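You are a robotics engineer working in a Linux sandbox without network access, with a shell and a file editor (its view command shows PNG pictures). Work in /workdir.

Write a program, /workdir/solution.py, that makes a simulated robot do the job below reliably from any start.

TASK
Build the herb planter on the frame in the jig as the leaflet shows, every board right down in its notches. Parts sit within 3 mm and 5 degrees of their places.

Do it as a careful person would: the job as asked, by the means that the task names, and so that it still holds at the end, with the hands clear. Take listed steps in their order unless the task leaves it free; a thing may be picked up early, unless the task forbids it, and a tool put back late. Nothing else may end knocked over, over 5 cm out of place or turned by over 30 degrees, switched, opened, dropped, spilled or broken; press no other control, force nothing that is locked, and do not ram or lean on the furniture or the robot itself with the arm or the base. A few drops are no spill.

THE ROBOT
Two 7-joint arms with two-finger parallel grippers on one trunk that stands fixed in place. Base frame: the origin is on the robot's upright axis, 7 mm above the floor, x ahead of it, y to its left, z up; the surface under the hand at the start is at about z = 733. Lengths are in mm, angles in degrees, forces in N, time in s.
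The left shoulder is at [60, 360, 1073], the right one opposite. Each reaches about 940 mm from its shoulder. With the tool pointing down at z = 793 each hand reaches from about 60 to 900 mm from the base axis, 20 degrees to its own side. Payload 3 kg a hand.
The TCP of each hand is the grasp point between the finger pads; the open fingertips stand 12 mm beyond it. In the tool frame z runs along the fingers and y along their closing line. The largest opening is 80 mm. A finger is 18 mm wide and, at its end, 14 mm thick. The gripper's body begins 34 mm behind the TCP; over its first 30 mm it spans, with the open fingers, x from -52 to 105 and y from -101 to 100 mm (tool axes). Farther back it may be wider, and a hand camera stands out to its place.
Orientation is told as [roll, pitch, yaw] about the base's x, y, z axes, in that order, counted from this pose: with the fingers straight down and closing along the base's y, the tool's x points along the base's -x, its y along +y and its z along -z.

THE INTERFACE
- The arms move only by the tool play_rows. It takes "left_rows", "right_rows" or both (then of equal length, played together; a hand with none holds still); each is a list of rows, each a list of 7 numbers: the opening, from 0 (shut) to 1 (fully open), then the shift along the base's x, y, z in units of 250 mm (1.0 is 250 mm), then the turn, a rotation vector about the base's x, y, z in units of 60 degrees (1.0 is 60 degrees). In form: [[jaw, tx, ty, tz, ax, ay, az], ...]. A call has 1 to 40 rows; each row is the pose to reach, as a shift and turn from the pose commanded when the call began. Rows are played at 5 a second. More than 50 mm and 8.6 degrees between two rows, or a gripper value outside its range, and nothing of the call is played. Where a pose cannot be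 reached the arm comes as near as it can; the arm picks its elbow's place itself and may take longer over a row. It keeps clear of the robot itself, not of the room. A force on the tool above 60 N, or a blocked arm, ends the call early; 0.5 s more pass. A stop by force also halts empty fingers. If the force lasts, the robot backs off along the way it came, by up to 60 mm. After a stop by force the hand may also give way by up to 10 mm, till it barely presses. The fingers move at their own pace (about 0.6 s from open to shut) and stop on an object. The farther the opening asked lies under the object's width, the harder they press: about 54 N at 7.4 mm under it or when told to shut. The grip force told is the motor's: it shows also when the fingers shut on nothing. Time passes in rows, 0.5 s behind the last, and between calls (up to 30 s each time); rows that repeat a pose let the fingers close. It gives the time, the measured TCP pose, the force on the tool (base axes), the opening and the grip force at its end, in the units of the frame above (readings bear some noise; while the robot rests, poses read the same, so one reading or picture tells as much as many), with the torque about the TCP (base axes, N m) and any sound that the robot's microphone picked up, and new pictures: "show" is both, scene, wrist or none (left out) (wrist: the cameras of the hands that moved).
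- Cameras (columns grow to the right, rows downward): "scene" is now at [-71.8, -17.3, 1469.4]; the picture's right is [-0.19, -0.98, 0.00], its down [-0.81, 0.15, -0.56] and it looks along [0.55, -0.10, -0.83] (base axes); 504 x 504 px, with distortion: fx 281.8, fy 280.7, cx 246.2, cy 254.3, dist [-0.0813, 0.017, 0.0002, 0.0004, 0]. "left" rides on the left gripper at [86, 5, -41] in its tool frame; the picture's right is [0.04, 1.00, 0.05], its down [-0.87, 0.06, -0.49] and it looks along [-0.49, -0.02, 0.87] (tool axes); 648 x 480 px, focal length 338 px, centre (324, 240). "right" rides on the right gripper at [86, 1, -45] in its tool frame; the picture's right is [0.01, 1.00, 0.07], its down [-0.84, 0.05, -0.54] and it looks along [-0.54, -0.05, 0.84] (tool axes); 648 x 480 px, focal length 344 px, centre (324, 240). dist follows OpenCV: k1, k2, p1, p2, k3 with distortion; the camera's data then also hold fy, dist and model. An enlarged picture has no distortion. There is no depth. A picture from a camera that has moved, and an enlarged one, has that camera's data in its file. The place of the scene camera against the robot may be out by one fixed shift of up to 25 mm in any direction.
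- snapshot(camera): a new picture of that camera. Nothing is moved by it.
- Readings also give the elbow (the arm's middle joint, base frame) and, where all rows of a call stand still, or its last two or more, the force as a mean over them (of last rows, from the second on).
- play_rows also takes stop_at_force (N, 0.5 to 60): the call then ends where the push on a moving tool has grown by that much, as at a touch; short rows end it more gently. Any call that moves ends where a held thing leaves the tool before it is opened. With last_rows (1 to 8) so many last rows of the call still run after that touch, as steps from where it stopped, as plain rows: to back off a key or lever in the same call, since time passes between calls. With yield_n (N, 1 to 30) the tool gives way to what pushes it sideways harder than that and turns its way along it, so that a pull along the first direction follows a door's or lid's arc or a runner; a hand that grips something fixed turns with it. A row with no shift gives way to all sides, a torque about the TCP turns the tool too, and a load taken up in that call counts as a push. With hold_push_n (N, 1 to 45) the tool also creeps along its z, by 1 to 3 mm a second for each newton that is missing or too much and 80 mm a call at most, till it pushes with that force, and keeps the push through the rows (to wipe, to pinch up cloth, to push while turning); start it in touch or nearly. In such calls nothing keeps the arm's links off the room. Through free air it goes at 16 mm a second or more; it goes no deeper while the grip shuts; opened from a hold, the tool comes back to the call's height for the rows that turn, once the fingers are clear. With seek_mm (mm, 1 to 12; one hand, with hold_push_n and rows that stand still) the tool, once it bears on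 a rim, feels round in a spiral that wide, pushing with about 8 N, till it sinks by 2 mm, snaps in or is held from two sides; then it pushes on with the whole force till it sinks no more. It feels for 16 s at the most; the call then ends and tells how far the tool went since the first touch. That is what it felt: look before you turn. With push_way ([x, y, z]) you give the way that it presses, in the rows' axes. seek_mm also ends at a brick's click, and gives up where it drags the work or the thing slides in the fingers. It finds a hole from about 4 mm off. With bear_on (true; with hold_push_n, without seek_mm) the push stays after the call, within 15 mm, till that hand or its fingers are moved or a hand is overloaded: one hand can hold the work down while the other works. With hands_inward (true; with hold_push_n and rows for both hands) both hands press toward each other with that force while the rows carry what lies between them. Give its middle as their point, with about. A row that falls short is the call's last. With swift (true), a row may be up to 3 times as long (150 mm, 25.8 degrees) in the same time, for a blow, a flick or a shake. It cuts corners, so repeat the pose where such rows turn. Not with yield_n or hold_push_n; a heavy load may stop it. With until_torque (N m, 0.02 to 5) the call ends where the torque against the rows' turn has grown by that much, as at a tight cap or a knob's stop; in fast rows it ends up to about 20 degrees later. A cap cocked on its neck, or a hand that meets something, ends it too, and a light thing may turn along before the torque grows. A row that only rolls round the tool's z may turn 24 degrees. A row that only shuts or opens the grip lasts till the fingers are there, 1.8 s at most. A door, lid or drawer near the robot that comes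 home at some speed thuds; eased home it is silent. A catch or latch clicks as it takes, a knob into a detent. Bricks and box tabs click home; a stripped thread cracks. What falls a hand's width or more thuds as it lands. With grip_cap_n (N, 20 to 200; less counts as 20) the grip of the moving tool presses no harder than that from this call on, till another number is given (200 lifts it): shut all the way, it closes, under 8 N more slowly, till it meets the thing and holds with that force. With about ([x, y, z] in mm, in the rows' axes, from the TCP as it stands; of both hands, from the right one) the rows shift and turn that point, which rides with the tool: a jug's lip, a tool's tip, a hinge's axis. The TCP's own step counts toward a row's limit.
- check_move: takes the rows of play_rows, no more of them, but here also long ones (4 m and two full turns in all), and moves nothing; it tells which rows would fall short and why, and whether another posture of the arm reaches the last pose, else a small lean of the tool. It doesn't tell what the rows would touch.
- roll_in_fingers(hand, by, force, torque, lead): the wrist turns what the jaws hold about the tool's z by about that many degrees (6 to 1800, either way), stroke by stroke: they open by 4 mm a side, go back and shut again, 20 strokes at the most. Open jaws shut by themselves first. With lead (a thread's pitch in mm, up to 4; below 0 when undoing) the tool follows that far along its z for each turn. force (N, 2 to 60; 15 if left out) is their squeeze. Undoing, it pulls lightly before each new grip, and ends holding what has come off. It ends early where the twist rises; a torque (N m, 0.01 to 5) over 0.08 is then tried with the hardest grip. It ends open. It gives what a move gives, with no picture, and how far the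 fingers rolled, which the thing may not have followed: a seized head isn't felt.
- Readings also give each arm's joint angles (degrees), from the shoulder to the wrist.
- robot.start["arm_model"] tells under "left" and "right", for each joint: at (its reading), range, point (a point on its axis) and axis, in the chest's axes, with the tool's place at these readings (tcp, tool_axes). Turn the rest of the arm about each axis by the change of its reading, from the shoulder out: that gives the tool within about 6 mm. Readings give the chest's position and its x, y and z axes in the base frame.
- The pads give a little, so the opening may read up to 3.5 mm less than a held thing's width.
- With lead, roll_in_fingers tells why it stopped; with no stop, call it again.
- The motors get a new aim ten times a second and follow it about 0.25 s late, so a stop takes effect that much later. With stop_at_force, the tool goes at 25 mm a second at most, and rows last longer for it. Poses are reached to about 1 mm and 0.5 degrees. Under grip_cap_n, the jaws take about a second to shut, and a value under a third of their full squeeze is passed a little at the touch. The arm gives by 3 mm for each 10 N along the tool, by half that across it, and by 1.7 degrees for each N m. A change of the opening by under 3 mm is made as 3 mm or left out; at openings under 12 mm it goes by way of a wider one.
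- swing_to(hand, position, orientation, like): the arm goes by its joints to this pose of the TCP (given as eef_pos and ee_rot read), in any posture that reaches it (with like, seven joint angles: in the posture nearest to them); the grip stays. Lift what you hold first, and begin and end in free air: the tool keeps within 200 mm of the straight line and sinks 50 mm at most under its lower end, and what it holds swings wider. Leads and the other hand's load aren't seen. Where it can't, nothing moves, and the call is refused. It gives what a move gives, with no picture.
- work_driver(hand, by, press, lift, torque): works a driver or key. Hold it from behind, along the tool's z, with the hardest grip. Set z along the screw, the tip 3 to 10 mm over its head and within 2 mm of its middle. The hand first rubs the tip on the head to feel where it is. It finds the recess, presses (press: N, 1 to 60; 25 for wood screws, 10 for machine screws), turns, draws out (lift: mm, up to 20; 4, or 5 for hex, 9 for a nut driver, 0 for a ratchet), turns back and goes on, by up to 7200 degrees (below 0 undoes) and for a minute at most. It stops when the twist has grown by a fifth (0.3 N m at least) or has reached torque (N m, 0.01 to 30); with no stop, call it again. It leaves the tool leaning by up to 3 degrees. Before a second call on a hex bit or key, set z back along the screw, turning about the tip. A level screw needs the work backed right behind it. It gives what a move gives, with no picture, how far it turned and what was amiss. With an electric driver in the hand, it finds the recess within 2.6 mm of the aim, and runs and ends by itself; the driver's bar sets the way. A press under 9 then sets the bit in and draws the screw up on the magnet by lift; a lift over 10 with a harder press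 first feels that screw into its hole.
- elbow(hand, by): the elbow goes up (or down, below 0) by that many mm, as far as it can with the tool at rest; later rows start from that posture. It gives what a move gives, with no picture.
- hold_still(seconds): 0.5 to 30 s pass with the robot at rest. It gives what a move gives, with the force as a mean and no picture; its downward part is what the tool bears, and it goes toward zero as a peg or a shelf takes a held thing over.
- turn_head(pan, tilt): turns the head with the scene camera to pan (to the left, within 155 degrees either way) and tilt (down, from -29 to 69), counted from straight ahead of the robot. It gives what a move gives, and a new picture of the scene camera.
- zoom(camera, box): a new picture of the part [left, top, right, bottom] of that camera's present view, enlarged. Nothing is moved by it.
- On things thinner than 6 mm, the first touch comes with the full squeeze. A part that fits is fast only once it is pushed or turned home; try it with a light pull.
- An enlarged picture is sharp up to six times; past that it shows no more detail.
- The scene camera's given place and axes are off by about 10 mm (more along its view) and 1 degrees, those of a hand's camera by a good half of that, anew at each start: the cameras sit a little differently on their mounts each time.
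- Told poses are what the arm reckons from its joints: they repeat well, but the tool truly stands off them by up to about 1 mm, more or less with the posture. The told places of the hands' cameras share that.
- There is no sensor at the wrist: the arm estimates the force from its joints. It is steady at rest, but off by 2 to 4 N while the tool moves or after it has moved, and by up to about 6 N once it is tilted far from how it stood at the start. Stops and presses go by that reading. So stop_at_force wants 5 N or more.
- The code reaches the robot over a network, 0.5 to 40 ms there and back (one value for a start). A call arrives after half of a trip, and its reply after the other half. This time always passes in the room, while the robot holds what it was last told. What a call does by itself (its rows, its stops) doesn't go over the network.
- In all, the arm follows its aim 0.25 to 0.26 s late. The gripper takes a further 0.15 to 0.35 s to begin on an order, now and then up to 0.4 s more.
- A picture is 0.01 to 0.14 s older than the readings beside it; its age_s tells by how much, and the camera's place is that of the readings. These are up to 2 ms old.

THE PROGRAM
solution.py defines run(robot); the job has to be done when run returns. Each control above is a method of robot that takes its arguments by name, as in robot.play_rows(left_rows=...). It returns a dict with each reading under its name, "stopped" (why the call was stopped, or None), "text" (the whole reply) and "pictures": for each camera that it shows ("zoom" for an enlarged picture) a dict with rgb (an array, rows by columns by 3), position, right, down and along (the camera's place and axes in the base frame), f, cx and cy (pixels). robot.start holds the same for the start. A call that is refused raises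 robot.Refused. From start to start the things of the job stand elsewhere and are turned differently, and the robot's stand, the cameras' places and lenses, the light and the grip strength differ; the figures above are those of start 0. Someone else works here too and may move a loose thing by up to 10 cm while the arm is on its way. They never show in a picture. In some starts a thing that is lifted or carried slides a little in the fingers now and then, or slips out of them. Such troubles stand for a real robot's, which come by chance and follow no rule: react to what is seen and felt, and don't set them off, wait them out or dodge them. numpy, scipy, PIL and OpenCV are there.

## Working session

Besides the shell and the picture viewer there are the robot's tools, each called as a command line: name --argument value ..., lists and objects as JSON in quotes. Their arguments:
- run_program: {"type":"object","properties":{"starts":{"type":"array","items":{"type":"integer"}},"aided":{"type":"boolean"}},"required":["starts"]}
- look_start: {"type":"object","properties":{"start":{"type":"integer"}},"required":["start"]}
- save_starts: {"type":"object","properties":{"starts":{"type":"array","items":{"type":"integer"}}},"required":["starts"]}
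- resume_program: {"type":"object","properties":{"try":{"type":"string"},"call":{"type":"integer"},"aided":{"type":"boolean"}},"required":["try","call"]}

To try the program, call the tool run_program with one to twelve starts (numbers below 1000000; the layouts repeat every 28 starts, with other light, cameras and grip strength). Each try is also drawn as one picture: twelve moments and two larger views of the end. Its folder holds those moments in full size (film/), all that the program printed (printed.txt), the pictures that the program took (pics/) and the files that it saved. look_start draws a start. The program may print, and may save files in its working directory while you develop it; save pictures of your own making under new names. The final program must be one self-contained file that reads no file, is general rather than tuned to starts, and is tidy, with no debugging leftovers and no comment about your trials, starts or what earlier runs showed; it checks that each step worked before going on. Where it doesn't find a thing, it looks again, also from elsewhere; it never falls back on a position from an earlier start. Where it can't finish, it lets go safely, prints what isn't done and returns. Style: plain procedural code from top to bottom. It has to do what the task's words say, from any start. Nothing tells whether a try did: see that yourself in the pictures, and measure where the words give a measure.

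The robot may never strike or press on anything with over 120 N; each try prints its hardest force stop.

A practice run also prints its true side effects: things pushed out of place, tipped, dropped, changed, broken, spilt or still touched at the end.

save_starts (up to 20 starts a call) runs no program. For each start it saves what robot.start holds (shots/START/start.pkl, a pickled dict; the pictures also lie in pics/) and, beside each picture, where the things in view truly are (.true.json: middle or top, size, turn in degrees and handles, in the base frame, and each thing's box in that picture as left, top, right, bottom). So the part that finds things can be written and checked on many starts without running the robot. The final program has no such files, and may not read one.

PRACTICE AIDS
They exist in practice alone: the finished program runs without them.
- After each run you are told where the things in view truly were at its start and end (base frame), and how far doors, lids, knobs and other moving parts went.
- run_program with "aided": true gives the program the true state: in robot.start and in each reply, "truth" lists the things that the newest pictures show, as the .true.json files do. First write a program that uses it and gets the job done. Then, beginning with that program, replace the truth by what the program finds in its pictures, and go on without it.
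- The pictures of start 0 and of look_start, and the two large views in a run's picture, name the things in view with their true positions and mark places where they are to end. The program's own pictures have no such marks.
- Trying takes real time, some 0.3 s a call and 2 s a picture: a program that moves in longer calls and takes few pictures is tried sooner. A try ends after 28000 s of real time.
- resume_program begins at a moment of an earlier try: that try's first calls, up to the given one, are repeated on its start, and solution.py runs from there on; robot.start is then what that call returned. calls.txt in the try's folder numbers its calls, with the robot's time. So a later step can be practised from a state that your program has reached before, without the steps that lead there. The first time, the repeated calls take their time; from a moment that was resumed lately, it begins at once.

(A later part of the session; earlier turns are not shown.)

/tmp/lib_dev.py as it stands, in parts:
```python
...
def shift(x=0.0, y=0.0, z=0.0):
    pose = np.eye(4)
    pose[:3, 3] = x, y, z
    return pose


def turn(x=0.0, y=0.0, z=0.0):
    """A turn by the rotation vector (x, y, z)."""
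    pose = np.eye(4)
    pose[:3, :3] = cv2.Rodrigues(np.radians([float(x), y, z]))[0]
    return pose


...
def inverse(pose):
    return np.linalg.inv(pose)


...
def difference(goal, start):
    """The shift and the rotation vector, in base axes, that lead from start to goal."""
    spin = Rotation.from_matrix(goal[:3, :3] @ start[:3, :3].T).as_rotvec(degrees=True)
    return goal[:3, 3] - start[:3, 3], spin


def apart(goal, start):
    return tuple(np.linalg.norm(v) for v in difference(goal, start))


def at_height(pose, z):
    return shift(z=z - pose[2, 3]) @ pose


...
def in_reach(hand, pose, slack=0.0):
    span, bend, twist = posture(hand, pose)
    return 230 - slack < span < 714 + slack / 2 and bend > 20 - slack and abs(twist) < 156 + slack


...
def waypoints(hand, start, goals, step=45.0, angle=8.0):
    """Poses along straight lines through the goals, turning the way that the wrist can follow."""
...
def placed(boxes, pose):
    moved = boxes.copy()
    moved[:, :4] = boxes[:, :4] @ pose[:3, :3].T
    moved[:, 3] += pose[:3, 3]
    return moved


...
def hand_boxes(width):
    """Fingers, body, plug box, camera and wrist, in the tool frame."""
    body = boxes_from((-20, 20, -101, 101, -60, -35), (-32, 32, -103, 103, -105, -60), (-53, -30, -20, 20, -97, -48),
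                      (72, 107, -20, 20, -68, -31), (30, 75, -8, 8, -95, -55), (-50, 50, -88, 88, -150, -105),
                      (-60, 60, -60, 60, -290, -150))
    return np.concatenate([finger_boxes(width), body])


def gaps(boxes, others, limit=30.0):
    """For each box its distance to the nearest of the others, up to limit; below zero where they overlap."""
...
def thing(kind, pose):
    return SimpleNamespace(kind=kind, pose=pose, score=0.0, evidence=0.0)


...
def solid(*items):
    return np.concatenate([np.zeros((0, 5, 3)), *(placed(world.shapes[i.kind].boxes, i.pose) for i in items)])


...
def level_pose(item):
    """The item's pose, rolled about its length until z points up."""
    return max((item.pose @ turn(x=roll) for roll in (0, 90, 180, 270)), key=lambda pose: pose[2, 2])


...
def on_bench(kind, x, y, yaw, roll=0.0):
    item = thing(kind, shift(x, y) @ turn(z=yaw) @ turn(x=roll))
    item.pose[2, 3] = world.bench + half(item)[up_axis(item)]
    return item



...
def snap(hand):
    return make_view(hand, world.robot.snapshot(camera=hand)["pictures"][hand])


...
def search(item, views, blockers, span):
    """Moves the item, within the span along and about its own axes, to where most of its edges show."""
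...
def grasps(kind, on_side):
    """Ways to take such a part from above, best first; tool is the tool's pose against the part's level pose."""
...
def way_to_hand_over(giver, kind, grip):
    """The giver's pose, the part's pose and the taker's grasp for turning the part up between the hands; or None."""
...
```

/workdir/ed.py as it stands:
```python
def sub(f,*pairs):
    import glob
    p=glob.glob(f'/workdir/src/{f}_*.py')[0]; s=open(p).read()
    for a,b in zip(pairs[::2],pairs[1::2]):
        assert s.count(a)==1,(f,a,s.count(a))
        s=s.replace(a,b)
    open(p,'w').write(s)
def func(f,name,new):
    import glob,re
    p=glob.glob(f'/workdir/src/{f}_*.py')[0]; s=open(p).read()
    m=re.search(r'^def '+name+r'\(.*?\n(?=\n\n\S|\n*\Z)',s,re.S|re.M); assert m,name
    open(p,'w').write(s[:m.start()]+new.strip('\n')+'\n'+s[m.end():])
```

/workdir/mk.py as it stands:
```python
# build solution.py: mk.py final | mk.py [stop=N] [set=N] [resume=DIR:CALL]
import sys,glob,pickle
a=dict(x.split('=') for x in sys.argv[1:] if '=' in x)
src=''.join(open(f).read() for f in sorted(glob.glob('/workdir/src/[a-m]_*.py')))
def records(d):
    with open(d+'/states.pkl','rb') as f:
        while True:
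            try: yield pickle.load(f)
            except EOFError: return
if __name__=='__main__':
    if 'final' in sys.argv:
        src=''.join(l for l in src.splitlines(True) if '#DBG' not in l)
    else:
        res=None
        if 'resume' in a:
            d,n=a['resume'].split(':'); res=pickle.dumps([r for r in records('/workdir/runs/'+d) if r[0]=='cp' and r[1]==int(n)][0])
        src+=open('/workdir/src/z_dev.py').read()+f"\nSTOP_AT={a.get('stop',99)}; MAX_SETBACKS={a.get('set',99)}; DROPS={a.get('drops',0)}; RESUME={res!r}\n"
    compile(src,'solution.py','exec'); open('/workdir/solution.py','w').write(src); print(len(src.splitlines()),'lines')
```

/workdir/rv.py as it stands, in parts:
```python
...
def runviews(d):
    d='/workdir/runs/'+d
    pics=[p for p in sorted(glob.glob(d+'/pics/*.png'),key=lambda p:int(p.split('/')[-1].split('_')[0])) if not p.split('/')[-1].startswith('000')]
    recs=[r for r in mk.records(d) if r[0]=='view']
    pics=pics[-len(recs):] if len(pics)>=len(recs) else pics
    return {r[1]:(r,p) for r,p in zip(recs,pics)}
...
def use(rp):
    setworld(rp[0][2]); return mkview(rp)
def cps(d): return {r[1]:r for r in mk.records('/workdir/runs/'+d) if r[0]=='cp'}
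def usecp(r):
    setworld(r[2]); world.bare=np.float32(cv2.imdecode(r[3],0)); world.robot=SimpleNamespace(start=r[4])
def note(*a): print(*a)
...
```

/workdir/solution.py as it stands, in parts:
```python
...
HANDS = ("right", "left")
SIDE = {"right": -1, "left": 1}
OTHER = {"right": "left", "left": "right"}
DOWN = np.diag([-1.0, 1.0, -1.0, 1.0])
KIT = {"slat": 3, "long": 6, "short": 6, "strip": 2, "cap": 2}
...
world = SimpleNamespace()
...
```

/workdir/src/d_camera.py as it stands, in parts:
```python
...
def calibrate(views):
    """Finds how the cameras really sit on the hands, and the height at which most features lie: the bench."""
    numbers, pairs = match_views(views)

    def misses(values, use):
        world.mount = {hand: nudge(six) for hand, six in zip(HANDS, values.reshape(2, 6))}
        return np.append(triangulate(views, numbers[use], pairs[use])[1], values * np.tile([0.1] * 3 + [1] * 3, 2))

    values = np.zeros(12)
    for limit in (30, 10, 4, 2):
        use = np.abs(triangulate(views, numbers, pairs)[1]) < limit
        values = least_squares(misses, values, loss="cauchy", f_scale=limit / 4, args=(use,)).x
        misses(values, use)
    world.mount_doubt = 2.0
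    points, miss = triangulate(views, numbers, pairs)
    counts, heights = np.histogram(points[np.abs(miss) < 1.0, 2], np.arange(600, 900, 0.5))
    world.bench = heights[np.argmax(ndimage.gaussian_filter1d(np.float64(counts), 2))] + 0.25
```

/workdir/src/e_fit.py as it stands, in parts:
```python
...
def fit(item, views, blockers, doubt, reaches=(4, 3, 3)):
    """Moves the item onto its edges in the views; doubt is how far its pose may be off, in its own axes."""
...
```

```bash
cd /workdir && cat > t22.py <<'EOF'
from rv import *
rng=np.random.default_rng(0)
def m(kind,view,pose,free,spans):
    f=lambda it:fit(it,[view],solid(),0.5+2*free,reaches=(12,8,5,4))
    a=f(thing(kind,pose)); b=thing(kind,pose)
    for s in spans: search(b,[view],solid(),s*free*[0.3,1,1,1,1,1])
    b=f(b)
    return b if b.score>a.score+0.06 else a
for run in sys.argv[1:]:
    R=runviews(run); calls=[int(l.split()[0]) for l in open(f'runs/{run}/log.txt') if ' in hand [' in l]
    E=[];Z=[];A=[]
    for c in calls:
        v=use(R[c]); h=world.held[v.hand]
        free = np.array([1, 0, 1, 0, 1, 0] if abs(h.pose[1, 1]) > 0.7 else [1, 1, 0, 0, 0, 1])
        r0=m(h.kind,v,v.tool@h.pose,free,[]); ref=m(h.kind,v,v.tool@h.pose,free,[10,4])
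        rel=inverse(v.tool)@ref.pose
        d=np.cross(rel[:3,0],[0,1,0]); d*=np.sign(d[2])
        p=v.tool@shift(*d*rng.uniform(0,7))@turn(y=rng.uniform(-9,9))@rel
        G=[m(h.kind,v,p,free,sp) for sp in([10],[10,4],[12,6,3])]
        E.append([max(apart(g.pose,ref.pose)) for g in G])
        if E[-1][1]>1.5: print('  fail',c,h.kind,np.concatenate(difference(inverse(ref.pose)@G[1].pose,np.eye(4))),round(ref.score,2),round(G[1].score,2))
        if max(apart(r0.pose,ref.pose))>1: print('  changed',c,h.kind,round(r0.score,2),round(ref.score,2),np.concatenate(difference(inverse(r0.pose)@ref.pose,np.eye(4))))
    print(run,len(E),'ok',(np.array(E)<1.5).mean(axis=0))
EOF
(python t22.py 016_start{0,1,2,3} > /tmp/a.txt 2>&1 &  python t22.py 016_start{4,5,7,8} > /tmp/b.txt 2>&1; wait); cat /tmp/a.txt /tmp/b.txt | sed -E 's/np.float64//g; s/  */ /g'
```

```text
 fail 331 strip [-1.04 -0.13 -4.26 0.07 -1.56 0.03] 0.54 0.53
 fail 378 short [6.23 0.04 0.06 0.11 0.02 0.01] 0.75 0.61
 fail 490 short [-2.5 -0.02 -0.03 -0.02 0.28 0.02] 0.7 0.69
 fail 492 short [ 1.87 0.01 0.07 0.02 -0.32 0.03] 0.7 0.7
 fail 539 strip [-0.06 -0.06 -1.79 0.03 -1.07 0.03] 0.62 0.61
016_start0 44 ok [0.86 0.89 0.91]
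 fail 138 cap [-0.43 -0.42 -0.87 -1.04 1.1 -0.63] 0.55 0.42
 fail 234 long [-0.49 -0.4 -2.9 0.2 1.54 -0.25] 0.73 0.7
 fail 386 long [-0.28 -0.26 -1.57 -0.01 0.73 -0.11] 0.71 0.7
 fail 492 strip [-0.41 -0.32 -1.69 0.03 1.79 -0.36] 0.43 0.44
 fail 582 strip [-0.48 0.06 2.58 -0.13 -0.99 -0.05] 0.59 0.5
 fail 657 cap [ 1.16 -0.38 -5.38 -0.01 -6.32 0.56] 0.46 0.41
016_start1 43 ok [0.77 0.86 0.86]
 changed 360 long 0.43 0.76 [-1.59 0.04 3.47 0.28 3.81 0.05]
 changed 362 long 0.47 0.71 [-1.63 0.17 3.44 0.46 3.89 -0.03]
 fail 593 strip [ 0.42 0.03 -2.49 0.01 -2.17 -0.02] 0.58 0.54
 fail 651 cap [ 0.06 -0.05 -1.71 -0.02 1.22 -0.04] 0.54 0.53
016_start2 49 ok [0.96 0.96 0.96]
 fail 340 long [-0.47 0.02 -1.9 0.03 1.61 0.02] 0.71 0.67
 fail 342 long [-0.44 0.02 -1.77 0.04 1.52 0.01] 0.69 0.66
 fail 487 long [ 2.26 -0. 2.21 -0.09 -2.28 0.02] 0.71 0.5
 fail 571 strip [ 0.67 -0.03 1.92 0.03 -1.59 -0.03] 0.54 0.57
016_start3 42 ok [0.88 0.9 0.9 ]
 fail 129 slat [-0.23 0.03 -0.81 -0.2 2.22 0.02] 0.67 0.62
 changed 477 short 0.55 0.75 [-1.79 0.08 -1.98 -0.08 1.84 0.11]
 fail 540 long [-1.79 -0.08 -1.04 -0.02 2.16 -0.13] 0.67 0.63
 fail 792 strip [-0.69 0.14 -2.95 -0.02 2.14 0.1 ] 0.6 0.57
 fail 794 strip [-0.55 0.11 -2.2 -0.02 1.68 0.1 ] 0.6 0.56
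 fail 812 strip [-0.81 0. 0.13 0.01 2.66 0.15] 0.66 0.63
 fail 847 cap [ 0.32 0.01 -1.7 0.01 1.32 0. ] 0.57 0.54
 fail 849 cap [ 0.11 0.1 -1.7 -0.01 1.25 0.08] 0.56 0.53
016_start4 50 ok [0.84 0.86 0.86]
 fail 584 strip [-0.52 0. 1.51 0.01 1.32 0.01] 0.52 0.5
 fail 586 strip [ 0.52 0.08 -3.55 -0.01 -3.03 -0.05] 0.54 0.46
016_start5 42 ok [0.95 0.95 0.95]
 changed 120 slat 0.59 0.66 [-0.26 0.08 -1.65 -0.26 2.05 0.11]
 fail 142 slat [-0.29 -0.32 1.54 0.03 -0.16 0.02] 0.69 0.75
 fail 310 long [ 2.47 0.03 -0.12 0.01 -2.84 -0.02] 0.66 0.65
 fail 487 short [-1.92 -0.14 -1.94 0.18 0.1 -0.05] 0.67 0.65
 fail 652 strip [ 0.71 0.03 1.86 -0.07 -1.6 0.04] 0.59 0.55
 fail 690 cap [-0.24 0.04 -1.78 -0.01 -1.33 -0.02] 0.48 0.48
016_start7 48 ok [0.85 0.9 0.9 ]
 fail 75 cap [ 1.82 -0.3 -0.62 -0.11 -0.75 0.48] 0.53 0.65
 fail 151 long [ 0.92 0.23 -3.95 0.04 -2.57 -0.13] 0.67 0.72
 fail 153 long [ 1.2 0.13 -5.1 0.09 -3.32 -0.06] 0.74 0.68
 fail 170 long [-1.12 -0.05 -4.55 0.15 3.1 -0.06] 0.72 0.78
 fail 257 long [ 0.39 -0.05 1.93 -0.05 -1.34 -0.02] 0.69 0.69
 fail 357 long [ 2.62 -0. -0.31 -0.01 -1.51 0.04] 0.68 0.64
 fail 504 strip [ 0.41 -0.02 0.14 0.01 -1.67 -0.34] 0.43 0.46
 fail 506 strip [-0.86 0.63 -4.36 -0.03 4.1 0.63] 0.4 0.38
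 fail 544 cap [ 0.57 0.03 -1.9 0.04 -1.21 -0.01] 0.58 0.54
016_start8 44 ok [0.77 0.8 0.82]
```

```bash
cd /workdir && cat > e5.py <<'EOF'
from ed import *
func('i','measure_grip','''
def measure_grip(hand):
    """Finds how the part lies in the fingers now, since it may have slid; gives the view."""
    view, held = snap(hand), world.held[hand]
    free = np.array([1, 0, 1, 0, 1, 0] if abs(held.pose[1, 1]) > 0.7 else [1, 1, 0, 0, 0, 1])
    kept, slid = (thing(held.kind, view.tool @ held.pose) for _ in range(2))
    for span in (10, 4):
        search(slid, [view], solid(), span * free * [0.3, 1, 1, 1, 1, 1])
    for guess in (kept, slid):
        fit(guess, [view], solid(), 0.5 + 2 * free, reaches=(12, 8, 5, 4))
    note('in hand',np.concatenate(difference(inverse(view.tool@held.pose)@(slid if slid.score > kept.score + 0.06 else kept).pose,np.eye(4))),kept.score,slid.score) #DBG
    held.pose = inverse(view.tool) @ (slid if slid.score > kept.score + 0.06 else kept).pose
    return view
''')
EOF
python e5.py; cat > t23.py <<'EOF'
from rv import *
C=cps('016_start0'); usecp(C[min(C)])
def clear(hand,start,goals,jaw,boxes):
    P=waypoints(hand,start,goals,8,3)
    return min(gaps(placed(hand_boxes(jaw),p),boxes,50).min() for p in P), all(in_reach(hand,p,8) for p in P)
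for giver in HANDS:
    taker=OTHER[giver]
    home=lambda h:shift(330,400*SIDE[h],1070)@turn(z=-60*SIDE[h])@DOWN
    for kind in KIT:
        o=[];n=0
        for g in [g for g in grasps(kind,True) if g.square and g.hold>6][:30]:
          for roll in((90,-90) if kind=='strip' else (90,)):
            part=on_bench(kind,500,0,0,roll); tool=level_pose(part)@g.tool; grip=inverse(tool)@part.pose
            w=way_to_hand_over(giver,kind,grip); n+=1
            if not w: continue
            gt,st,tg=w; P=solid(thing(kind,st)); GB=np.concatenate([placed(hand_boxes(g.width),gt),P]); TB=np.concatenate([placed(hand_boxes(tg.width),st@tg.tool),P])
            pre=st@shift(z=70)@tg.tool; back=gt@shift(z=-90)
            a=clear(taker,home(taker),[pre],tg.width+16,GB); b=clear(taker,pre,[at_height(pre,max(1020,pre[2,3])),home(taker)],tg.width+16,GB)
            c=clear(giver,gt,[back],g.width+12,TB); d=clear(giver,back,[at_height(back,max(1020,back[2,3])),home(giver)],g.width+12,TB)
            e=clear(taker,pre,[st@tg.tool],tg.width+16,GB)
            o.append([a[0],b[0],c[0],d[0],e[0],a[1],b[1],c[1],d[1],tg.cost,tg.central])
        o=np.array(o,float); print(giver,kind,len(o),n,o.min(axis=0) if len(o) else'',o[:,-2:].mean(axis=0) if len(o) else'')
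EOF
python t23.py | sed 's/  */ /g'
```

```text
right slat 16 30 [11.86 6.76 6.21 42.28 8.11 1. 1. 1. 1. 3.48 0. ] [4.88 0. ]
right long 30 30 [30.04 29. 6.11 41.47 8. 1. 1. 1. 1. 3.64 0. ] [4.4 0.2]
right short 30 30 [22.85 22.38 6.11 37.26 8. 1. 1. 1. 1. 3.32 0. ] [4.32 0.07]
right strip 30 60 [29.01 28.19 6.21 37.72 8. 1. 1. 1. 1. 3.64 0. ] [4.46 0.2 ]
right cap 30 30 [26.15 23.83 6.11 39.78 8. 1. 1. 1. 1. 3.98 0. ] [4.76 0.27]
left slat 16 30 [11.86 6.76 6.21 42.28 8.11 1. 1. 1. 1. 3.48 0. ] [4.88 0. ]
left long 30 30 [30.04 29. 6.11 41.47 8. 1. 1. 1. 1. 3.64 0. ] [4.4 0.2]
left short 30 30 [22.85 22.38 6.11 37.26 8. 1. 1. 1. 1. 3.32 0. ] [4.32 0.07]
left strip 30 60 [29.01 28.19 6.21 37.72 8. 1. 1. 1. 1. 3.64 0. ] [4.46 0.2 ]
left cap 30 30 [26.15 23.83 6.11 39.78 8. 1. 1. 1. 1. 3.98 0. ] [4.76 0.27]
```

```bash
cd /workdir && python mk.py set=6 && python -m pyflakes solution.py 2>/dev/null | head
```

```text
1656 lines
```

run_program --starts '[37,66,39,40,97,42,43,72,45,46,47,28]' --aided true

```text
start 37: the program ran to its end; ended at 750 s after 521 calls; force stops 0; side effects: none; picture: runs/021_start37/film.png
truly, at the start (base frame, mm): floor slat middle [877.0, -383.0, 743.0], turned 176.0 degrees; floor slat middle [831.0, -474.0, 743.0], turned -14.0 degrees; floor slat middle [779.0, -628.0, 743.0], turned 45.0 degrees; long notched board middle [627.0, -575.0, 754.0], turned 20.0 degrees; long notched board middle [676.0, 17.0, 754.0], turned -5.0 degrees; short notched board middle [706.0, -366.0, 754.0], turned 2.0 degrees; short notched board middle [569.0, -407.0, 754.0], turned -1.0 degrees; long notched board middle [649.0, 113.0, 754.0], turned 22.0 degrees; long notched board middle [497.0, -2.0, 754.0], turned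 -89.0 degrees; short notched board middle [661.0, -457.0, 754.0], turned -5.0 degrees; short notched board middle [600.0, -516.0, 742.0], turned -177.0 degrees; long notched board middle [619.0, 210.0, 754.0], turned 16.0 degrees; long notched board middle [642.0, 310.0, 742.0], turned -168.0 degrees; short notched board middle [666.0, -21.0, 754.0], turned 2.0 degrees; short notched board middle [484.0, -669.0, 742.0], turned 172.0 degrees; dowelled strip middle [375.0, -265.0, 752.0], turned -79.0 degrees
truly, at the end (base frame, mm): long notched board middle [607.0, -198.0, 802.0], turned 93.0 degrees; long notched board middle [713.0, -193.0, 763.0], turned 93.0 degrees; short notched board middle [664.0, -288.0, 783.0], turned 3.0 degrees; short notched board middle [665.0, -288.0, 822.0], turned 3.0 degrees; long notched board middle [714.0, -193.0, 802.0], turned 93.0 degrees; long notched board middle [606.0, -198.0, 763.0], turned -87.0 degrees; short notched board middle [656.0, -103.0, 822.0], turned 3.0 degrees; short notched board middle [665.0, -287.0, 861.0], turned 2.0 degrees; long notched board middle [714.0, -193.0, 841.0], turned -87.0 degrees; long notched board middle [607.0, -197.0, 841.0], turned -87.0 degrees; short notched board middle [656.0, -103.0, 783.0], turned 3.0 degrees; short notched board middle [656.0, -102.0, 861.0], turned -178.0 degrees; dowelled strip middle [714.0, -192.0, 877.0], turned -87.0 degrees; dowelled strip middle [607.0, -197.0, 877.0], turned -88.0 degrees; dark cap rail middle [607.0, -197.0, 887.0], turned -88.0 degrees; dark cap rail middle [715.0, -192.0, 887.0], turned -87.0 degrees

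start 66: the program ran to its end; ended at 882 s after 594 calls; force stops 0; side effects: none; picture: runs/021_start66/film.png
truly, at the start (base frame, mm): floor slat middle [819.0, -122.0, 740.0], turned -67.0 degrees; floor slat middle [773.0, -262.0, 740.0], turned 40.0 degrees; floor slat middle [903.0, -216.0, 740.0], turned -34.0 degrees; long notched board middle [491.0, 364.0, 752.0], turned -172.0 degrees; long notched board middle [397.0, -163.0, 752.0], turned 172.0 degrees; short notched board middle [613.0, -136.0, 752.0], turned 4.0 degrees; short notched board middle [662.0, 227.0, 752.0], turned 179.0 degrees; long notched board middle [636.0, 324.0, 752.0], turned -3.0 degrees; long notched board middle [623.0, 276.0, 752.0], turned -178.0 degrees; short notched board middle [628.0, -233.0, 739.0], turned -176.0 degrees; short notched board middle [591.0, -291.0, 752.0], turned -4.0 degrees; long notched board middle [664.0, 456.0, 752.0], turned 26.0 degrees; long notched board middle [542.0, 506.0, 739.0], turned 9.0 degrees; short notched board middle [438.0, 169.0, 752.0], turned -100.0 degrees; short notched board middle [812.0, -400.0, 739.0], turned -162.0 degrees; dowelled strip middle [667.0, -186.0, 749.0], turned -177.0 degrees
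truly, at the end (base frame, mm): long notched board middle [615.0, 46.0, 800.0], turned 95.0 degrees; long notched board middle [722.0, 55.0, 800.0], turned 95.0 degrees; short notched board middle [660.0, 143.0, 780.0], turned -175.0 degrees; short notched board middle [677.0, -42.0, 780.0], turned 5.0 degrees; long notched board middle [615.0, 45.0, 761.0], turned -85.0 degrees; long notched board middle [722.0, 55.0, 761.0], turned 95.0 degrees; short notched board middle [677.0, -43.0, 858.0], turned -175.0 degrees; short notched board middle [660.0, 143.0, 819.0], turned -175.0 degrees; long notched board middle [722.0, 55.0, 839.0], turned -85.0 degrees; long notched board middle [615.0, 45.0, 839.0], turned 95.0 degrees; short notched board middle [677.0, -42.0, 819.0], turned -175.0 degrees; short notched board middle [660.0, 142.0, 858.0], turned -174.0 degrees; dowelled strip middle [722.0, 55.0, 875.0], turned 95.0 degrees; dowelled strip middle [615.0, 45.0, 875.0], turned 95.0 degrees; dark cap rail middle [723.0, 55.0, 885.0], turned -85.0 degrees; dark cap rail middle [615.0, 45.0, 885.0], turned 95.0 degrees

start 39: the program ran to its end; ended at 858 s after 602 calls; force stops 0; side effects: none; picture: runs/021_start39/film.png
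truly, at the start (base frame, mm): floor slat middle [813.0, -452.0, 749.0], turned -8.0 degrees; floor slat middle [758.0, -515.0, 749.0], turned -9.0 degrees; floor slat middle [701.0, -683.0, 749.0], turned 112.0 degrees; long notched board middle [743.0, -78.0, 761.0], turned -10.0 degrees; long notched board middle [558.0, -61.0, 761.0], turned -106.0 degrees; short notched board middle [599.0, -390.0, 761.0], turned -22.0 degrees; short notched board middle [590.0, -426.0, 761.0], turned -26.0 degrees; long notched board middle [798.0, 44.0, 761.0], turned -6.0 degrees; long notched board middle [746.0, 95.0, 761.0], turned 3.0 degrees; short notched board middle [602.0, -498.0, 761.0], turned -2.0 degrees; short notched board middle [592.0, -546.0, 761.0], turned 12.0 degrees; long notched board middle [753.0, 176.0, 761.0], turned -16.0 degrees; long notched board middle [897.0, 269.0, 748.0], turned 160.0 degrees; short notched board middle [400.0, -528.0, 748.0], turned 164.0 degrees; short notched board middle [525.0, -753.0, 748.0], turned 23.0 degrees; dowelled strip middle [754.0, 8.0, 758.0], turned 168.0 degrees
truly, at the end (base frame, mm): floor slat middle [697.0, -221.0, 769.0], turned -14.0 degrees; floor slat middle [683.0, -277.0, 769.0], turned 167.0 degrees; long notched board middle [748.0, -233.0, 770.0], turned 77.0 degrees; long notched board middle [646.0, -209.0, 770.0], turned -103.0 degrees; short notched board middle [677.0, -309.0, 789.0], turned -13.0 degrees; short notched board middle [718.0, -133.0, 789.0], turned -13.0 degrees; long notched board middle [749.0, -233.0, 808.0], turned -103.0 degrees; long notched board middle [646.0, -209.0, 808.0], turned -103.0 degrees; short notched board middle [677.0, -309.0, 827.0], turned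 -13.0 degrees; short notched board middle [718.0, -133.0, 827.0], turned -13.0 degrees; long notched board middle [749.0, -233.0, 846.0], turned -103.0 degrees; long notched board middle [647.0, -209.0, 846.0], turned -103.0 degrees; short notched board middle [677.0, -310.0, 865.0], turned -13.0 degrees; short notched board middle [719.0, -133.0, 865.0], turned -13.0 degrees; dowelled strip middle [749.0, -233.0, 882.0], turned 77.0 degrees; dowelled strip middle [647.0, -209.0, 882.0], turned -103.0 degrees

start 40: the program ran to its end; ended at 287 s after 159 calls; force stops 0; side effects: none; picture: runs/021_start40/film.png
truly, at the start (base frame, mm): floor slat middle [793.0, -304.0, 754.0], turned -65.0 degrees; floor slat middle [740.0, -503.0, 754.0], turned -117.0 degrees; floor slat middle [533.0, -619.0, 754.0], turned -132.0 degrees; long notched board middle [697.0, 73.0, 753.0], turned 162.0 degrees; long notched board middle [690.0, 148.0, 765.0], turned -3.0 degrees; short notched board middle [589.0, -247.0, 753.0], turned 174.0 degrees; short notched board middle [669.0, -315.0, 765.0], turned -12.0 degrees; long notched board middle [730.0, 182.0, 765.0], turned -6.0 degrees; long notched board middle [711.0, 236.0, 765.0], turned -10.0 degrees; short notched board middle [728.0, 298.0, 765.0], turned -10.0 degrees; short notched board middle [656.0, -405.0, 765.0], turned -2.0 degrees; long notched board middle [638.0, -344.0, 765.0], turned -13.0 degrees; long notched board middle [776.0, 406.0, 753.0], turned -3.0 degrees; short notched board middle [540.0, -445.0, 753.0], turned 179.0 degrees; short notched board middle [576.0, -495.0, 765.0], turned 7.0 degrees; dowelled strip middle [473.0, -30.0, 763.0], turned 68.0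 degrees
truly, at the end (base frame, mm): floor slat middle [793.0, -304.0, 754.0], turned -65.0 degrees; floor slat middle [740.0, -503.0, 754.0], turned -117.0 degrees; floor slat middle [535.0, -619.0, 754.0], turned -132.0 degrees; long notched board middle [697.0, 73.0, 753.0], turned 162.0 degrees; long notched board middle [690.0, 148.0, 765.0], turned -3.0 degrees; short notched board middle [589.0, -247.0, 753.0], turned 174.0 degrees; short notched board middle [669.0, -315.0, 765.0], turned -12.0 degrees; long notched board middle [730.0, 182.0, 765.0], turned -6.0 degrees; long notched board middle [711.0, 236.0, 765.0], turned -10.0 degrees; short notched board middle [728.0, 298.0, 765.0], turned -10.0 degrees; short notched board middle [656.0, -405.0, 765.0], turned -2.0 degrees; long notched board middle [638.0, -344.0, 765.0], turned -13.0 degrees; long notched board middle [369.0, -334.0, 765.0], turned -67.0 degrees; short notched board middle [540.0, -445.0, 753.0], turned 179.0 degrees; short notched board middle [449.0, -508.0, 765.0], turned -7.0 degrees; dowelled strip middle [473.0, -30.0, 763.0], turned 68.0 degrees

start 97: the program ran to its end; ended at 695 s after 432 calls; force stops 0; side effects: none; picture: runs/021_start97/film.png
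truly, at the start (base frame, mm): floor slat middle [929.0, -417.0, 741.0], turned 39.0 degrees; floor slat middle [821.0, -285.0, 741.0], turned -168.0 degrees; floor slat middle [806.0, -379.0, 741.0], turned -102.0 degrees; long notched board middle [619.0, 89.0, 752.0], turned 21.0 degrees; long notched board middle [680.0, 161.0, 752.0], turned -3.0 degrees; short notched board middle [616.0, -258.0, 752.0], turned -5.0 degrees; short notched board middle [567.0, -310.0, 752.0], turned 17.0 degrees; long notched board middle [708.0, 203.0, 740.0], turned 175.0 degrees; long notched board middle [742.0, 260.0, 740.0], turned -1.0 degrees; short notched board middle [637.0, -344.0, 752.0], turned 8.0 degrees; short notched board middle [445.0, -211.0, 752.0], turned -77.0 degrees; long notched board middle [618.0, -408.0, 752.0], turned 171.0 degrees; long notched board middle [717.0, 421.0, 740.0], turned -5.0 degrees; short notched board middle [501.0, -454.0, 740.0], turned 180.0 degrees; short notched board middle [589.0, -571.0, 740.0], turned 45.0 degrees; dowelled strip middle [438.0, 56.0, 749.0], turned -75.0 degrees
truly, at the end (base frame, mm): floor slat middle [420.0, -367.0, 741.0], turned -1.0 degrees; floor slat middle [657.0, -16.0, 760.0], turned 178.0 degrees; floor slat middle [656.0, -72.0, 760.0], turned 179.0 degrees; long notched board middle [619.0, 89.0, 752.0], turned 21.0 degrees; long notched board middle [680.0, 161.0, 752.0], turned -3.0 degrees; short notched board middle [616.0, -258.0, 752.0], turned -5.0 degrees; short notched board middle [567.0, -310.0, 752.0], turned 17.0 degrees; long notched board middle [708.0, 203.0, 740.0], turned 175.0 degrees; long notched board middle [742.0, 260.0, 740.0], turned -1.0 degrees; short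 notched board middle [637.0, -344.0, 752.0], turned 8.0 degrees; short notched board middle [445.0, -211.0, 752.0], turned -77.0 degrees; long notched board middle [618.0, -408.0, 752.0], turned 171.0 degrees; long notched board middle [717.0, 421.0, 740.0], turned -5.0 degrees; short notched board middle [501.0, -454.0, 740.0], turned 180.0 degrees; short notched board middle [589.0, -571.0, 740.0], turned 45.0 degrees; dowelled strip middle [438.0, 56.0, 749.0], turned -75.0 degrees

start 42: the program ran to its end; ended at 763 s after 500 calls; force stops 0; side effects: none; picture: runs/021_start42/film.png
truly, at the start (base frame, mm): floor slat middle [914.0, -444.0, 742.0], turned 139.0 degrees; floor slat middle [795.0, -500.0, 742.0], turned -17.0 degrees; floor slat middle [758.0, -404.0, 742.0], turned -81.0 degrees; long notched board middle [503.0, -82.0, 753.0], turned 5.0 degrees; long notched board middle [611.0, -458.0, 753.0], turned 6.0 degrees; short notched board middle [626.0, -9.0, 753.0], turned 171.0 degrees; short notched board middle [620.0, 56.0, 753.0], turned 10.0 degrees; long notched board middle [418.0, -519.0, 753.0], turned 126.0 degrees; long notched board middle [655.0, 102.0, 753.0], turned 0.0 degrees; short notched board middle [609.0, -498.0, 753.0], turned 0.0 degrees; short notched board middle [603.0, -541.0, 753.0], turned -5.0 degrees; long notched board middle [675.0, 156.0, 753.0], turned 3.0 degrees; long notched board middle [585.0, 244.0, 741.0], turned -21.0 degrees; short notched board middle [489.0, -254.0, 753.0], turned 73.0 degrees; short notched board middle [576.0, -756.0, 741.0], turned 101.0 degrees; dowelled strip middle [670.0, -609.0, 751.0], turned -3.0 degrees
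truly, at the end (base frame, mm): floor slat middle [914.0, -444.0, 742.0], turned 139.0 degrees; floor slat middle [657.0, -164.0, 762.0], turned 0.0 degrees; floor slat middle [488.0, -764.0, 742.0], turned -90.0 degrees; long notched board middle [503.0, -82.0, 753.0], turned 5.0 degrees; long notched board middle [611.0, -458.0, 753.0], turned 6.0 degrees; short notched board middle [626.0, -9.0, 753.0], turned 171.0 degrees; short notched board middle [620.0, 56.0, 753.0], turned 10.0 degrees; long notched board middle [418.0, -519.0, 753.0], turned 126.0 degrees; long notched board middle [655.0, 102.0, 753.0], turned 0.0 degrees; short notched board middle [609.0, -498.0, 753.0], turned 0.0 degrees; short notched board middle [603.0, -541.0, 753.0], turned -5.0 degrees; long notched board middle [675.0, 156.0, 753.0], turned 3.0 degrees; long notched board middle [585.0, 244.0, 741.0], turned -21.0 degrees; short notched board middle [489.0, -254.0, 753.0], turned 73.0 degrees; short notched board middle [576.0, -756.0, 741.0], turned 101.0 degrees; dowelled strip middle [670.0, -609.0, 751.0], turned -3.0 degrees

start 43: the program ran to its end; ended at 681 s after 469 calls; force stops 0; side effects: none; picture: runs/021_start43/film.png
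truly, at the start (base frame, mm): floor slat middle [846.0, -458.0, 757.0], turned -78.0 degrees; floor slat middle [692.0, -562.0, 757.0], turned 159.0 degrees; floor slat middle [808.0, -604.0, 757.0], turned -77.0 degrees; long notched board middle [753.0, 77.0, 769.0], turned -2.0 degrees; long notched board middle [654.0, -394.0, 769.0], turned -2.0 degrees; short notched board middle [706.0, 169.0, 769.0], turned 177.0 degrees; short notched board middle [657.0, -345.0, 769.0], turned -3.0 degrees; long notched board middle [645.0, -292.0, 769.0], turned 168.0 degrees; long notched board middle [666.0, 214.0, 769.0], turned -7.0 degrees; short notched board middle [440.0, -52.0, 769.0], turned 146.0 degrees; short notched board middle [700.0, -431.0, 769.0], turned -1.0 degrees; long notched board middle [696.0, 267.0, 769.0], turned -8.0 degrees; long notched board middle [731.0, 409.0, 769.0], turned -60.0 degrees; short notched board middle [699.0, 128.0, 769.0], turned 180.0 degrees; short notched board middle [581.0, -663.0, 755.0], turned -14.0 degrees; dowelled strip middle [573.0, -477.0, 766.0], turned 1.0 degrees
truly, at the end (base frame, mm): floor slat middle [692.0, -123.0, 779.0], turned 179.0 degrees; floor slat middle [690.0, -188.0, 779.0], turned 179.0 degrees; long notched board middle [633.0, -122.0, 779.0], turned -91.0 degrees; long notched board middle [751.0, -125.0, 822.0], turned 89.0 degrees; short notched board middle [693.0, -21.0, 844.0], turned -1.0 degrees; short notched board middle [690.0, -226.0, 801.0], turned -1.0 degrees; long notched board middle [751.0, -124.0, 779.0], turned -91.0 degrees; long notched board middle [633.0, -123.0, 822.0], turned -91.0 degrees; short notched board middle [693.0, -21.0, 801.0], turned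 -1.0 degrees; short notched board middle [690.0, -225.0, 887.0], turned -1.0 degrees; long notched board middle [751.0, -124.0, 865.0], turned 89.0 degrees; long notched board middle [632.0, -122.0, 865.0], turned -91.0 degrees; short notched board middle [690.0, -226.0, 844.0], turned -1.0 degrees; short notched board middle [694.0, -20.0, 887.0], turned -1.0 degrees; dowelled strip middle [632.0, -121.0, 906.0], turned 89.0 degrees; dowelled strip middle [751.0, -123.0, 906.0], turned -91.0 degrees

start 72: the program ran to its end; ended at 740 s after 504 calls; force stops 0; side effects: none; picture: runs/021_start72/film.png
truly, at the start (base frame, mm): floor slat middle [782.0, -356.0, 741.0], turned -41.0 degrees; floor slat middle [820.0, -454.0, 741.0], turned -20.0 degrees; floor slat middle [622.0, -631.0, 741.0], turned -86.0 degrees; long notched board middle [553.0, -514.0, 753.0], turned 177.0 degrees; long notched board middle [621.0, -7.0, 753.0], turned 1.0 degrees; short notched board middle [571.0, -371.0, 753.0], turned -4.0 degrees; short notched board middle [621.0, 24.0, 753.0], turned -179.0 degrees; long notched board middle [367.0, -275.0, 753.0], turned -16.0 degrees; long notched board middle [675.0, 142.0, 753.0], turned -4.0 degrees; short notched board middle [531.0, -462.0, 740.0], turned -180.0 degrees; short notched board middle [367.0, -166.0, 753.0], turned -42.0 degrees; long notched board middle [745.0, 189.0, 753.0], turned -3.0 degrees; long notched board middle [648.0, 280.0, 740.0], turned -178.0 degrees; short notched board middle [596.0, -562.0, 753.0], turned 4.0 degrees; short notched board middle [379.0, -526.0, 740.0], turned 93.0 degrees; dowelled strip middle [570.0, -407.0, 750.0], turned -5.0 degrees
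truly, at the end (base frame, mm): floor slat middle [632.0, -187.0, 762.0], turned -3.0 degrees; long notched board middle [578.0, -184.0, 762.0], turned -93.0 degrees; long notched board middle [689.0, -189.0, 843.0], turned 87.0 degrees; short notched board middle [628.0, -282.0, 782.0], turned -3.0 degrees; short notched board middle [638.0, -92.0, 782.0], turned 177.0 degrees; long notched board middle [688.0, -190.0, 762.0], turned 87.0 degrees; long notched board middle [688.0, -189.0, 802.0], turned -93.0 degrees; short notched board middle [629.0, -281.0, 863.0], turned -3.0 degrees; short notched board middle [629.0, -281.0, 822.0], turned -3.0 degrees; long notched board middle [578.0, -184.0, 802.0], turned -93.0 degrees; long notched board middle [578.0, -183.0, 843.0], turned -93.0 degrees; short notched board middle [638.0, -91.0, 822.0], turned -3.0 degrees; short notched board middle [638.0, -91.0, 863.0], turned 177.0 degrees; dowelled strip middle [688.0, -189.0, 880.0], turned 87.0 degrees; dowelled strip middle [578.0, -184.0, 880.0], turned -93.0 degrees; dark cap rail middle [578.0, -184.0, 890.0], turned 87.0 degrees

start 45: the program did not end by itself; ended at 72 s after 52 calls; force stops 0; side effects: none; picture: runs/021_start45/film.png
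truly, at the start (base frame, mm): floor slat middle [842.0, -360.0, 741.0], turned -143.0 degrees; floor slat middle [940.0, -424.0, 741.0], turned -172.0 degrees; floor slat middle [834.0, -448.0, 741.0], turned 157.0 degrees; long notched board middle [708.0, 8.0, 740.0], turned 177.0 degrees; long notched board middle [419.0, 11.0, 752.0], turned -74.0 degrees; short notched board middle [680.0, -301.0, 752.0], turned 0.0 degrees; short notched board middle [627.0, 189.0, 752.0], turned -13.0 degrees; long notched board middle [400.0, -245.0, 752.0], turned -121.0 degrees; long notched board middle [600.0, -343.0, 752.0], turned -23.0 degrees; short notched board middle [561.0, -414.0, 752.0], turned -12.0 degrees; short notched board middle [609.0, -479.0, 752.0], turned -3.0 degrees; long notched board middle [766.0, 258.0, 740.0], turned -8.0 degrees; long notched board middle [776.0, 361.0, 740.0], turned 19.0 degrees; short notched board middle [493.0, -540.0, 740.0], turned 149.0 degrees; short notched board middle [723.0, -661.0, 740.0], turned 124.0 degrees; dowelled strip middle [715.0, 81.0, 750.0], turned 174.0 degrees
truly, at the end (base frame, mm): floor slat middle [842.0, -360.0, 741.0], turned -143.0 degrees; floor slat middle [940.0, -424.0, 741.0], turned -172.0 degrees; floor slat middle [834.0, -448.0, 741.0], turned 157.0 degrees; long notched board middle [708.0, 8.0, 740.0], turned 177.0 degrees; long notched board middle [419.0, 11.0, 752.0], turned -74.0 degrees; short notched board middle [680.0, -301.0, 752.0], turned 0.0 degrees; short notched board middle [627.0, 189.0, 752.0], turned -13.0 degrees; long notched board middle [400.0, -245.0, 752.0], turned -121.0 degrees; long notched board middle [600.0, -343.0, 752.0], turned -23.0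 degrees; short notched board middle [561.0, -414.0, 752.0], turned -12.0 degrees; short notched board middle [609.0, -479.0, 752.0], turned -3.0 degrees; long notched board middle [766.0, 258.0, 740.0], turned -8.0 degrees; long notched board middle [776.0, 361.0, 740.0], turned 19.0 degrees; short notched board middle [493.0, -540.0, 740.0], turned 149.0 degrees; short notched board middle [723.0, -661.0, 740.0], turned 124.0 degrees; dowelled strip middle [715.0, 81.0, 750.0], turned 174.0 degrees
  return _methods._mean(a, axis=axis, dtype=dtype,
  ret = ret.dtype.type(ret / rcount)

start 46: the program ran to its end; ended at 888 s after 598 calls; force stops 0; side effects: none; picture: runs/021_start46/film.png
truly, at the start (base frame, mm): floor slat middle [804.0, -287.0, 753.0], turned 85.0 degrees; floor slat middle [939.0, -378.0, 753.0], turned 14.0 degrees; floor slat middle [773.0, -483.0, 753.0], turned 134.0 degrees; long notched board middle [753.0, 68.0, 752.0], turned 3.0 degrees; long notched board middle [611.0, 127.0, 752.0], turned -174.0 degrees; short notched board middle [674.0, -285.0, 764.0], turned -13.0 degrees; short notched board middle [621.0, -339.0, 764.0], turned 0.0 degrees; long notched board middle [630.0, -375.0, 764.0], turned -4.0 degrees; long notched board middle [693.0, 220.0, 764.0], turned 5.0 degrees; short notched board middle [632.0, 177.0, 764.0], turned 1.0 degrees; short notched board middle [400.0, -81.0, 764.0], turned -77.0 degrees; long notched board middle [625.0, 271.0, 764.0], turned 1.0 degrees; long notched board middle [781.0, 391.0, 752.0], turned -166.0 degrees; short notched board middle [635.0, -485.0, 764.0], turned -2.0 degrees; short notched board middle [664.0, -583.0, 752.0], turned 120.0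 degrees; dowelled strip middle [664.0, -428.0, 761.0], turned 7.0 degrees
truly, at the end (base frame, mm): floor slat middle [673.0, -149.0, 772.0], turned -176.0 degrees; floor slat middle [669.0, -92.0, 772.0], turned -176.0 degrees; long notched board middle [721.0, -89.0, 847.0], turned -86.0 degrees; long notched board middle [721.0, -90.0, 772.0], turned 94.0 degrees; short notched board middle [674.0, -182.0, 791.0], turned 4.0 degrees; short notched board middle [663.0, -3.0, 791.0], turned 4.0 degrees; long notched board middle [617.0, -96.0, 772.0], turned 94.0 degrees; long notched board middle [721.0, -89.0, 810.0], turned 94.0 degrees; short notched board middle [675.0, -182.0, 829.0], turned -176.0 degrees; short notched board middle [663.0, -3.0, 829.0], turned 4.0 degrees; long notched board middle [617.0, -96.0, 810.0], turned -86.0 degrees; long notched board middle [617.0, -96.0, 847.0], turned -86.0 degrees; short notched board middle [675.0, -182.0, 866.0], turned 4.0 degrees; short notched board middle [663.0, -3.0, 866.0], turned -176.0 degrees; dowelled strip middle [617.0, -95.0, 883.0], turned 94.0 degrees; dowelled strip middle [721.0, -89.0, 883.0], turned 94.0 degrees

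start 47: the program did not end by itself; ended at 72 s after 53 calls; force stops 0; side effects: none; picture: runs/021_start47/film.png
truly, at the start (base frame, mm): floor slat middle [802.0, -351.0, 740.0], turned 20.0 degrees; floor slat middle [839.0, -437.0, 740.0], turned 39.0 degrees; floor slat middle [781.0, -614.0, 740.0], turned -6.0 degrees; long notched board middle [789.0, 28.0, 739.0], turned 172.0 degrees; long notched board middle [745.0, 108.0, 739.0], turned 177.0 degrees; short notched board middle [730.0, 156.0, 751.0], turned 176.0 degrees; short notched board middle [605.0, -489.0, 751.0], turned 4.0 degrees; long notched board middle [612.0, -250.0, 751.0], turned 172.0 degrees; long notched board middle [802.0, 194.0, 739.0], turned 172.0 degrees; short notched board middle [430.0, -138.0, 751.0], turned -10.0 degrees; short notched board middle [488.0, -398.0, 751.0], turned -10.0 degrees; long notched board middle [624.0, -315.0, 751.0], turned -18.0 degrees; long notched board middle [703.0, 417.0, 739.0], turned 98.0 degrees; short notched board middle [507.0, 64.0, 751.0], turned -85.0 degrees; short notched board middle [622.0, -606.0, 739.0], turned -78.0 degrees; dowelled strip middle [750.0, 266.0, 749.0], turned 4.0 degrees
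truly, at the end (base frame, mm): floor slat middle [802.0, -351.0, 740.0], turned 20.0 degrees; floor slat middle [839.0, -437.0, 740.0], turned 39.0 degrees; floor slat middle [781.0, -614.0, 740.0], turned -6.0 degrees; long notched board middle [789.0, 28.0, 739.0], turned 172.0 degrees; long notched board middle [745.0, 108.0, 739.0], turned 177.0 degrees; short notched board middle [730.0, 156.0, 751.0], turned 176.0 degrees; short notched board middle [605.0, -489.0, 751.0], turned 4.0 degrees; long notched board middle [612.0, -250.0, 751.0], turned 172.0 degrees; long notched board middle [802.0, 194.0, 739.0], turned 172.0 degrees; short notched board middle [430.0, -138.0, 751.0], turned -10.0 degrees; short notched board middle [488.0, -398.0, 751.0], turned -10.0 degrees; long notched board middle [624.0, -315.0, 751.0], turned -18.0 degrees; long notched board middle [703.0, 417.0, 739.0], turned 98.0 degrees; short notched board middle [507.0, 64.0, 751.0], turned -85.0 degrees; short notched board middle [622.0, -606.0, 739.0], turned -78.0 degrees; dowelled strip middle [750.0, 266.0, 749.0], turned 4.0 degrees
  return _methods._mean(a, axis=axis, dtype=dtype,
  ret = ret.dtype.type(ret / rcount)

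start 28: the program ran to its end; ended at 913 s after 623 calls; force stops 0; side effects: none; picture: runs/021_start28/film.png
truly, at the start (base frame, mm): floor slat middle [844.0, -562.0, 741.0], turned -6.0 degrees; floor slat middle [803.0, -471.0, 741.0], turned -100.0 degrees; floor slat middle [589.0, -722.0, 741.0], turned -35.0 degrees; long notched board middle [516.0, -618.0, 754.0], turned 177.0 degrees; long notched board middle [658.0, 30.0, 754.0], turned -12.0 degrees; short notched board middle [639.0, -377.0, 740.0], turned -8.0 degrees; short notched board middle [600.0, -431.0, 754.0], turned -13.0 degrees; long notched board middle [668.0, 70.0, 754.0], turned -7.0 degrees; long notched board middle [622.0, 119.0, 754.0], turned -6.0 degrees; short notched board middle [442.0, -440.0, 740.0], turned 75.0 degrees; short notched board middle [565.0, -496.0, 754.0], turned -3.0 degrees; long notched board middle [660.0, -15.0, 754.0], turned -5.0 degrees; long notched board middle [603.0, 267.0, 754.0], turned -167.0 degrees; short notched board middle [633.0, -576.0, 754.0], turned -10.0 degrees; short notched board middle [346.0, -146.0, 754.0], turned 74.0 degrees; dowelled strip middle [717.0, 173.0, 751.0], turned 163.0 degrees
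truly, at the end (base frame, mm): floor slat middle [646.0, -208.0, 763.0], turned 174.0 degrees; floor slat middle [639.0, -271.0, 763.0], turned -6.0 degrees; long notched board middle [704.0, -214.0, 848.0], turned -97.0 degrees; long notched board middle [588.0, -201.0, 764.0], turned -96.0 degrees; short notched board middle [658.0, -107.0, 869.0], turned -6.0 degrees; short notched board middle [636.0, -308.0, 785.0], turned -6.0 degrees; long notched board middle [704.0, -214.0, 806.0], turned -96.0 degrees; long notched board middle [588.0, -202.0, 806.0], turned -96.0 degrees; short notched board middle [635.0, -307.0, 869.0], turned 174.0 degrees; short notched board middle [656.0, -108.0, 785.0], turned -6.0 degrees; long notched board middle [704.0, -214.0, 764.0], turned 84.0 degrees; long notched board middle [588.0, -201.0, 848.0], turned 84.0 degrees; short notched board middle [657.0, -108.0, 827.0], turned -6.0 degrees; short notched board middle [635.0, -308.0, 827.0], turned -6.0 degrees; dowelled strip middle [704.0, -213.0, 888.0], turned -97.0 degrees; dowelled strip middle [589.0, -200.0, 888.0], turned 84.0 degrees
```

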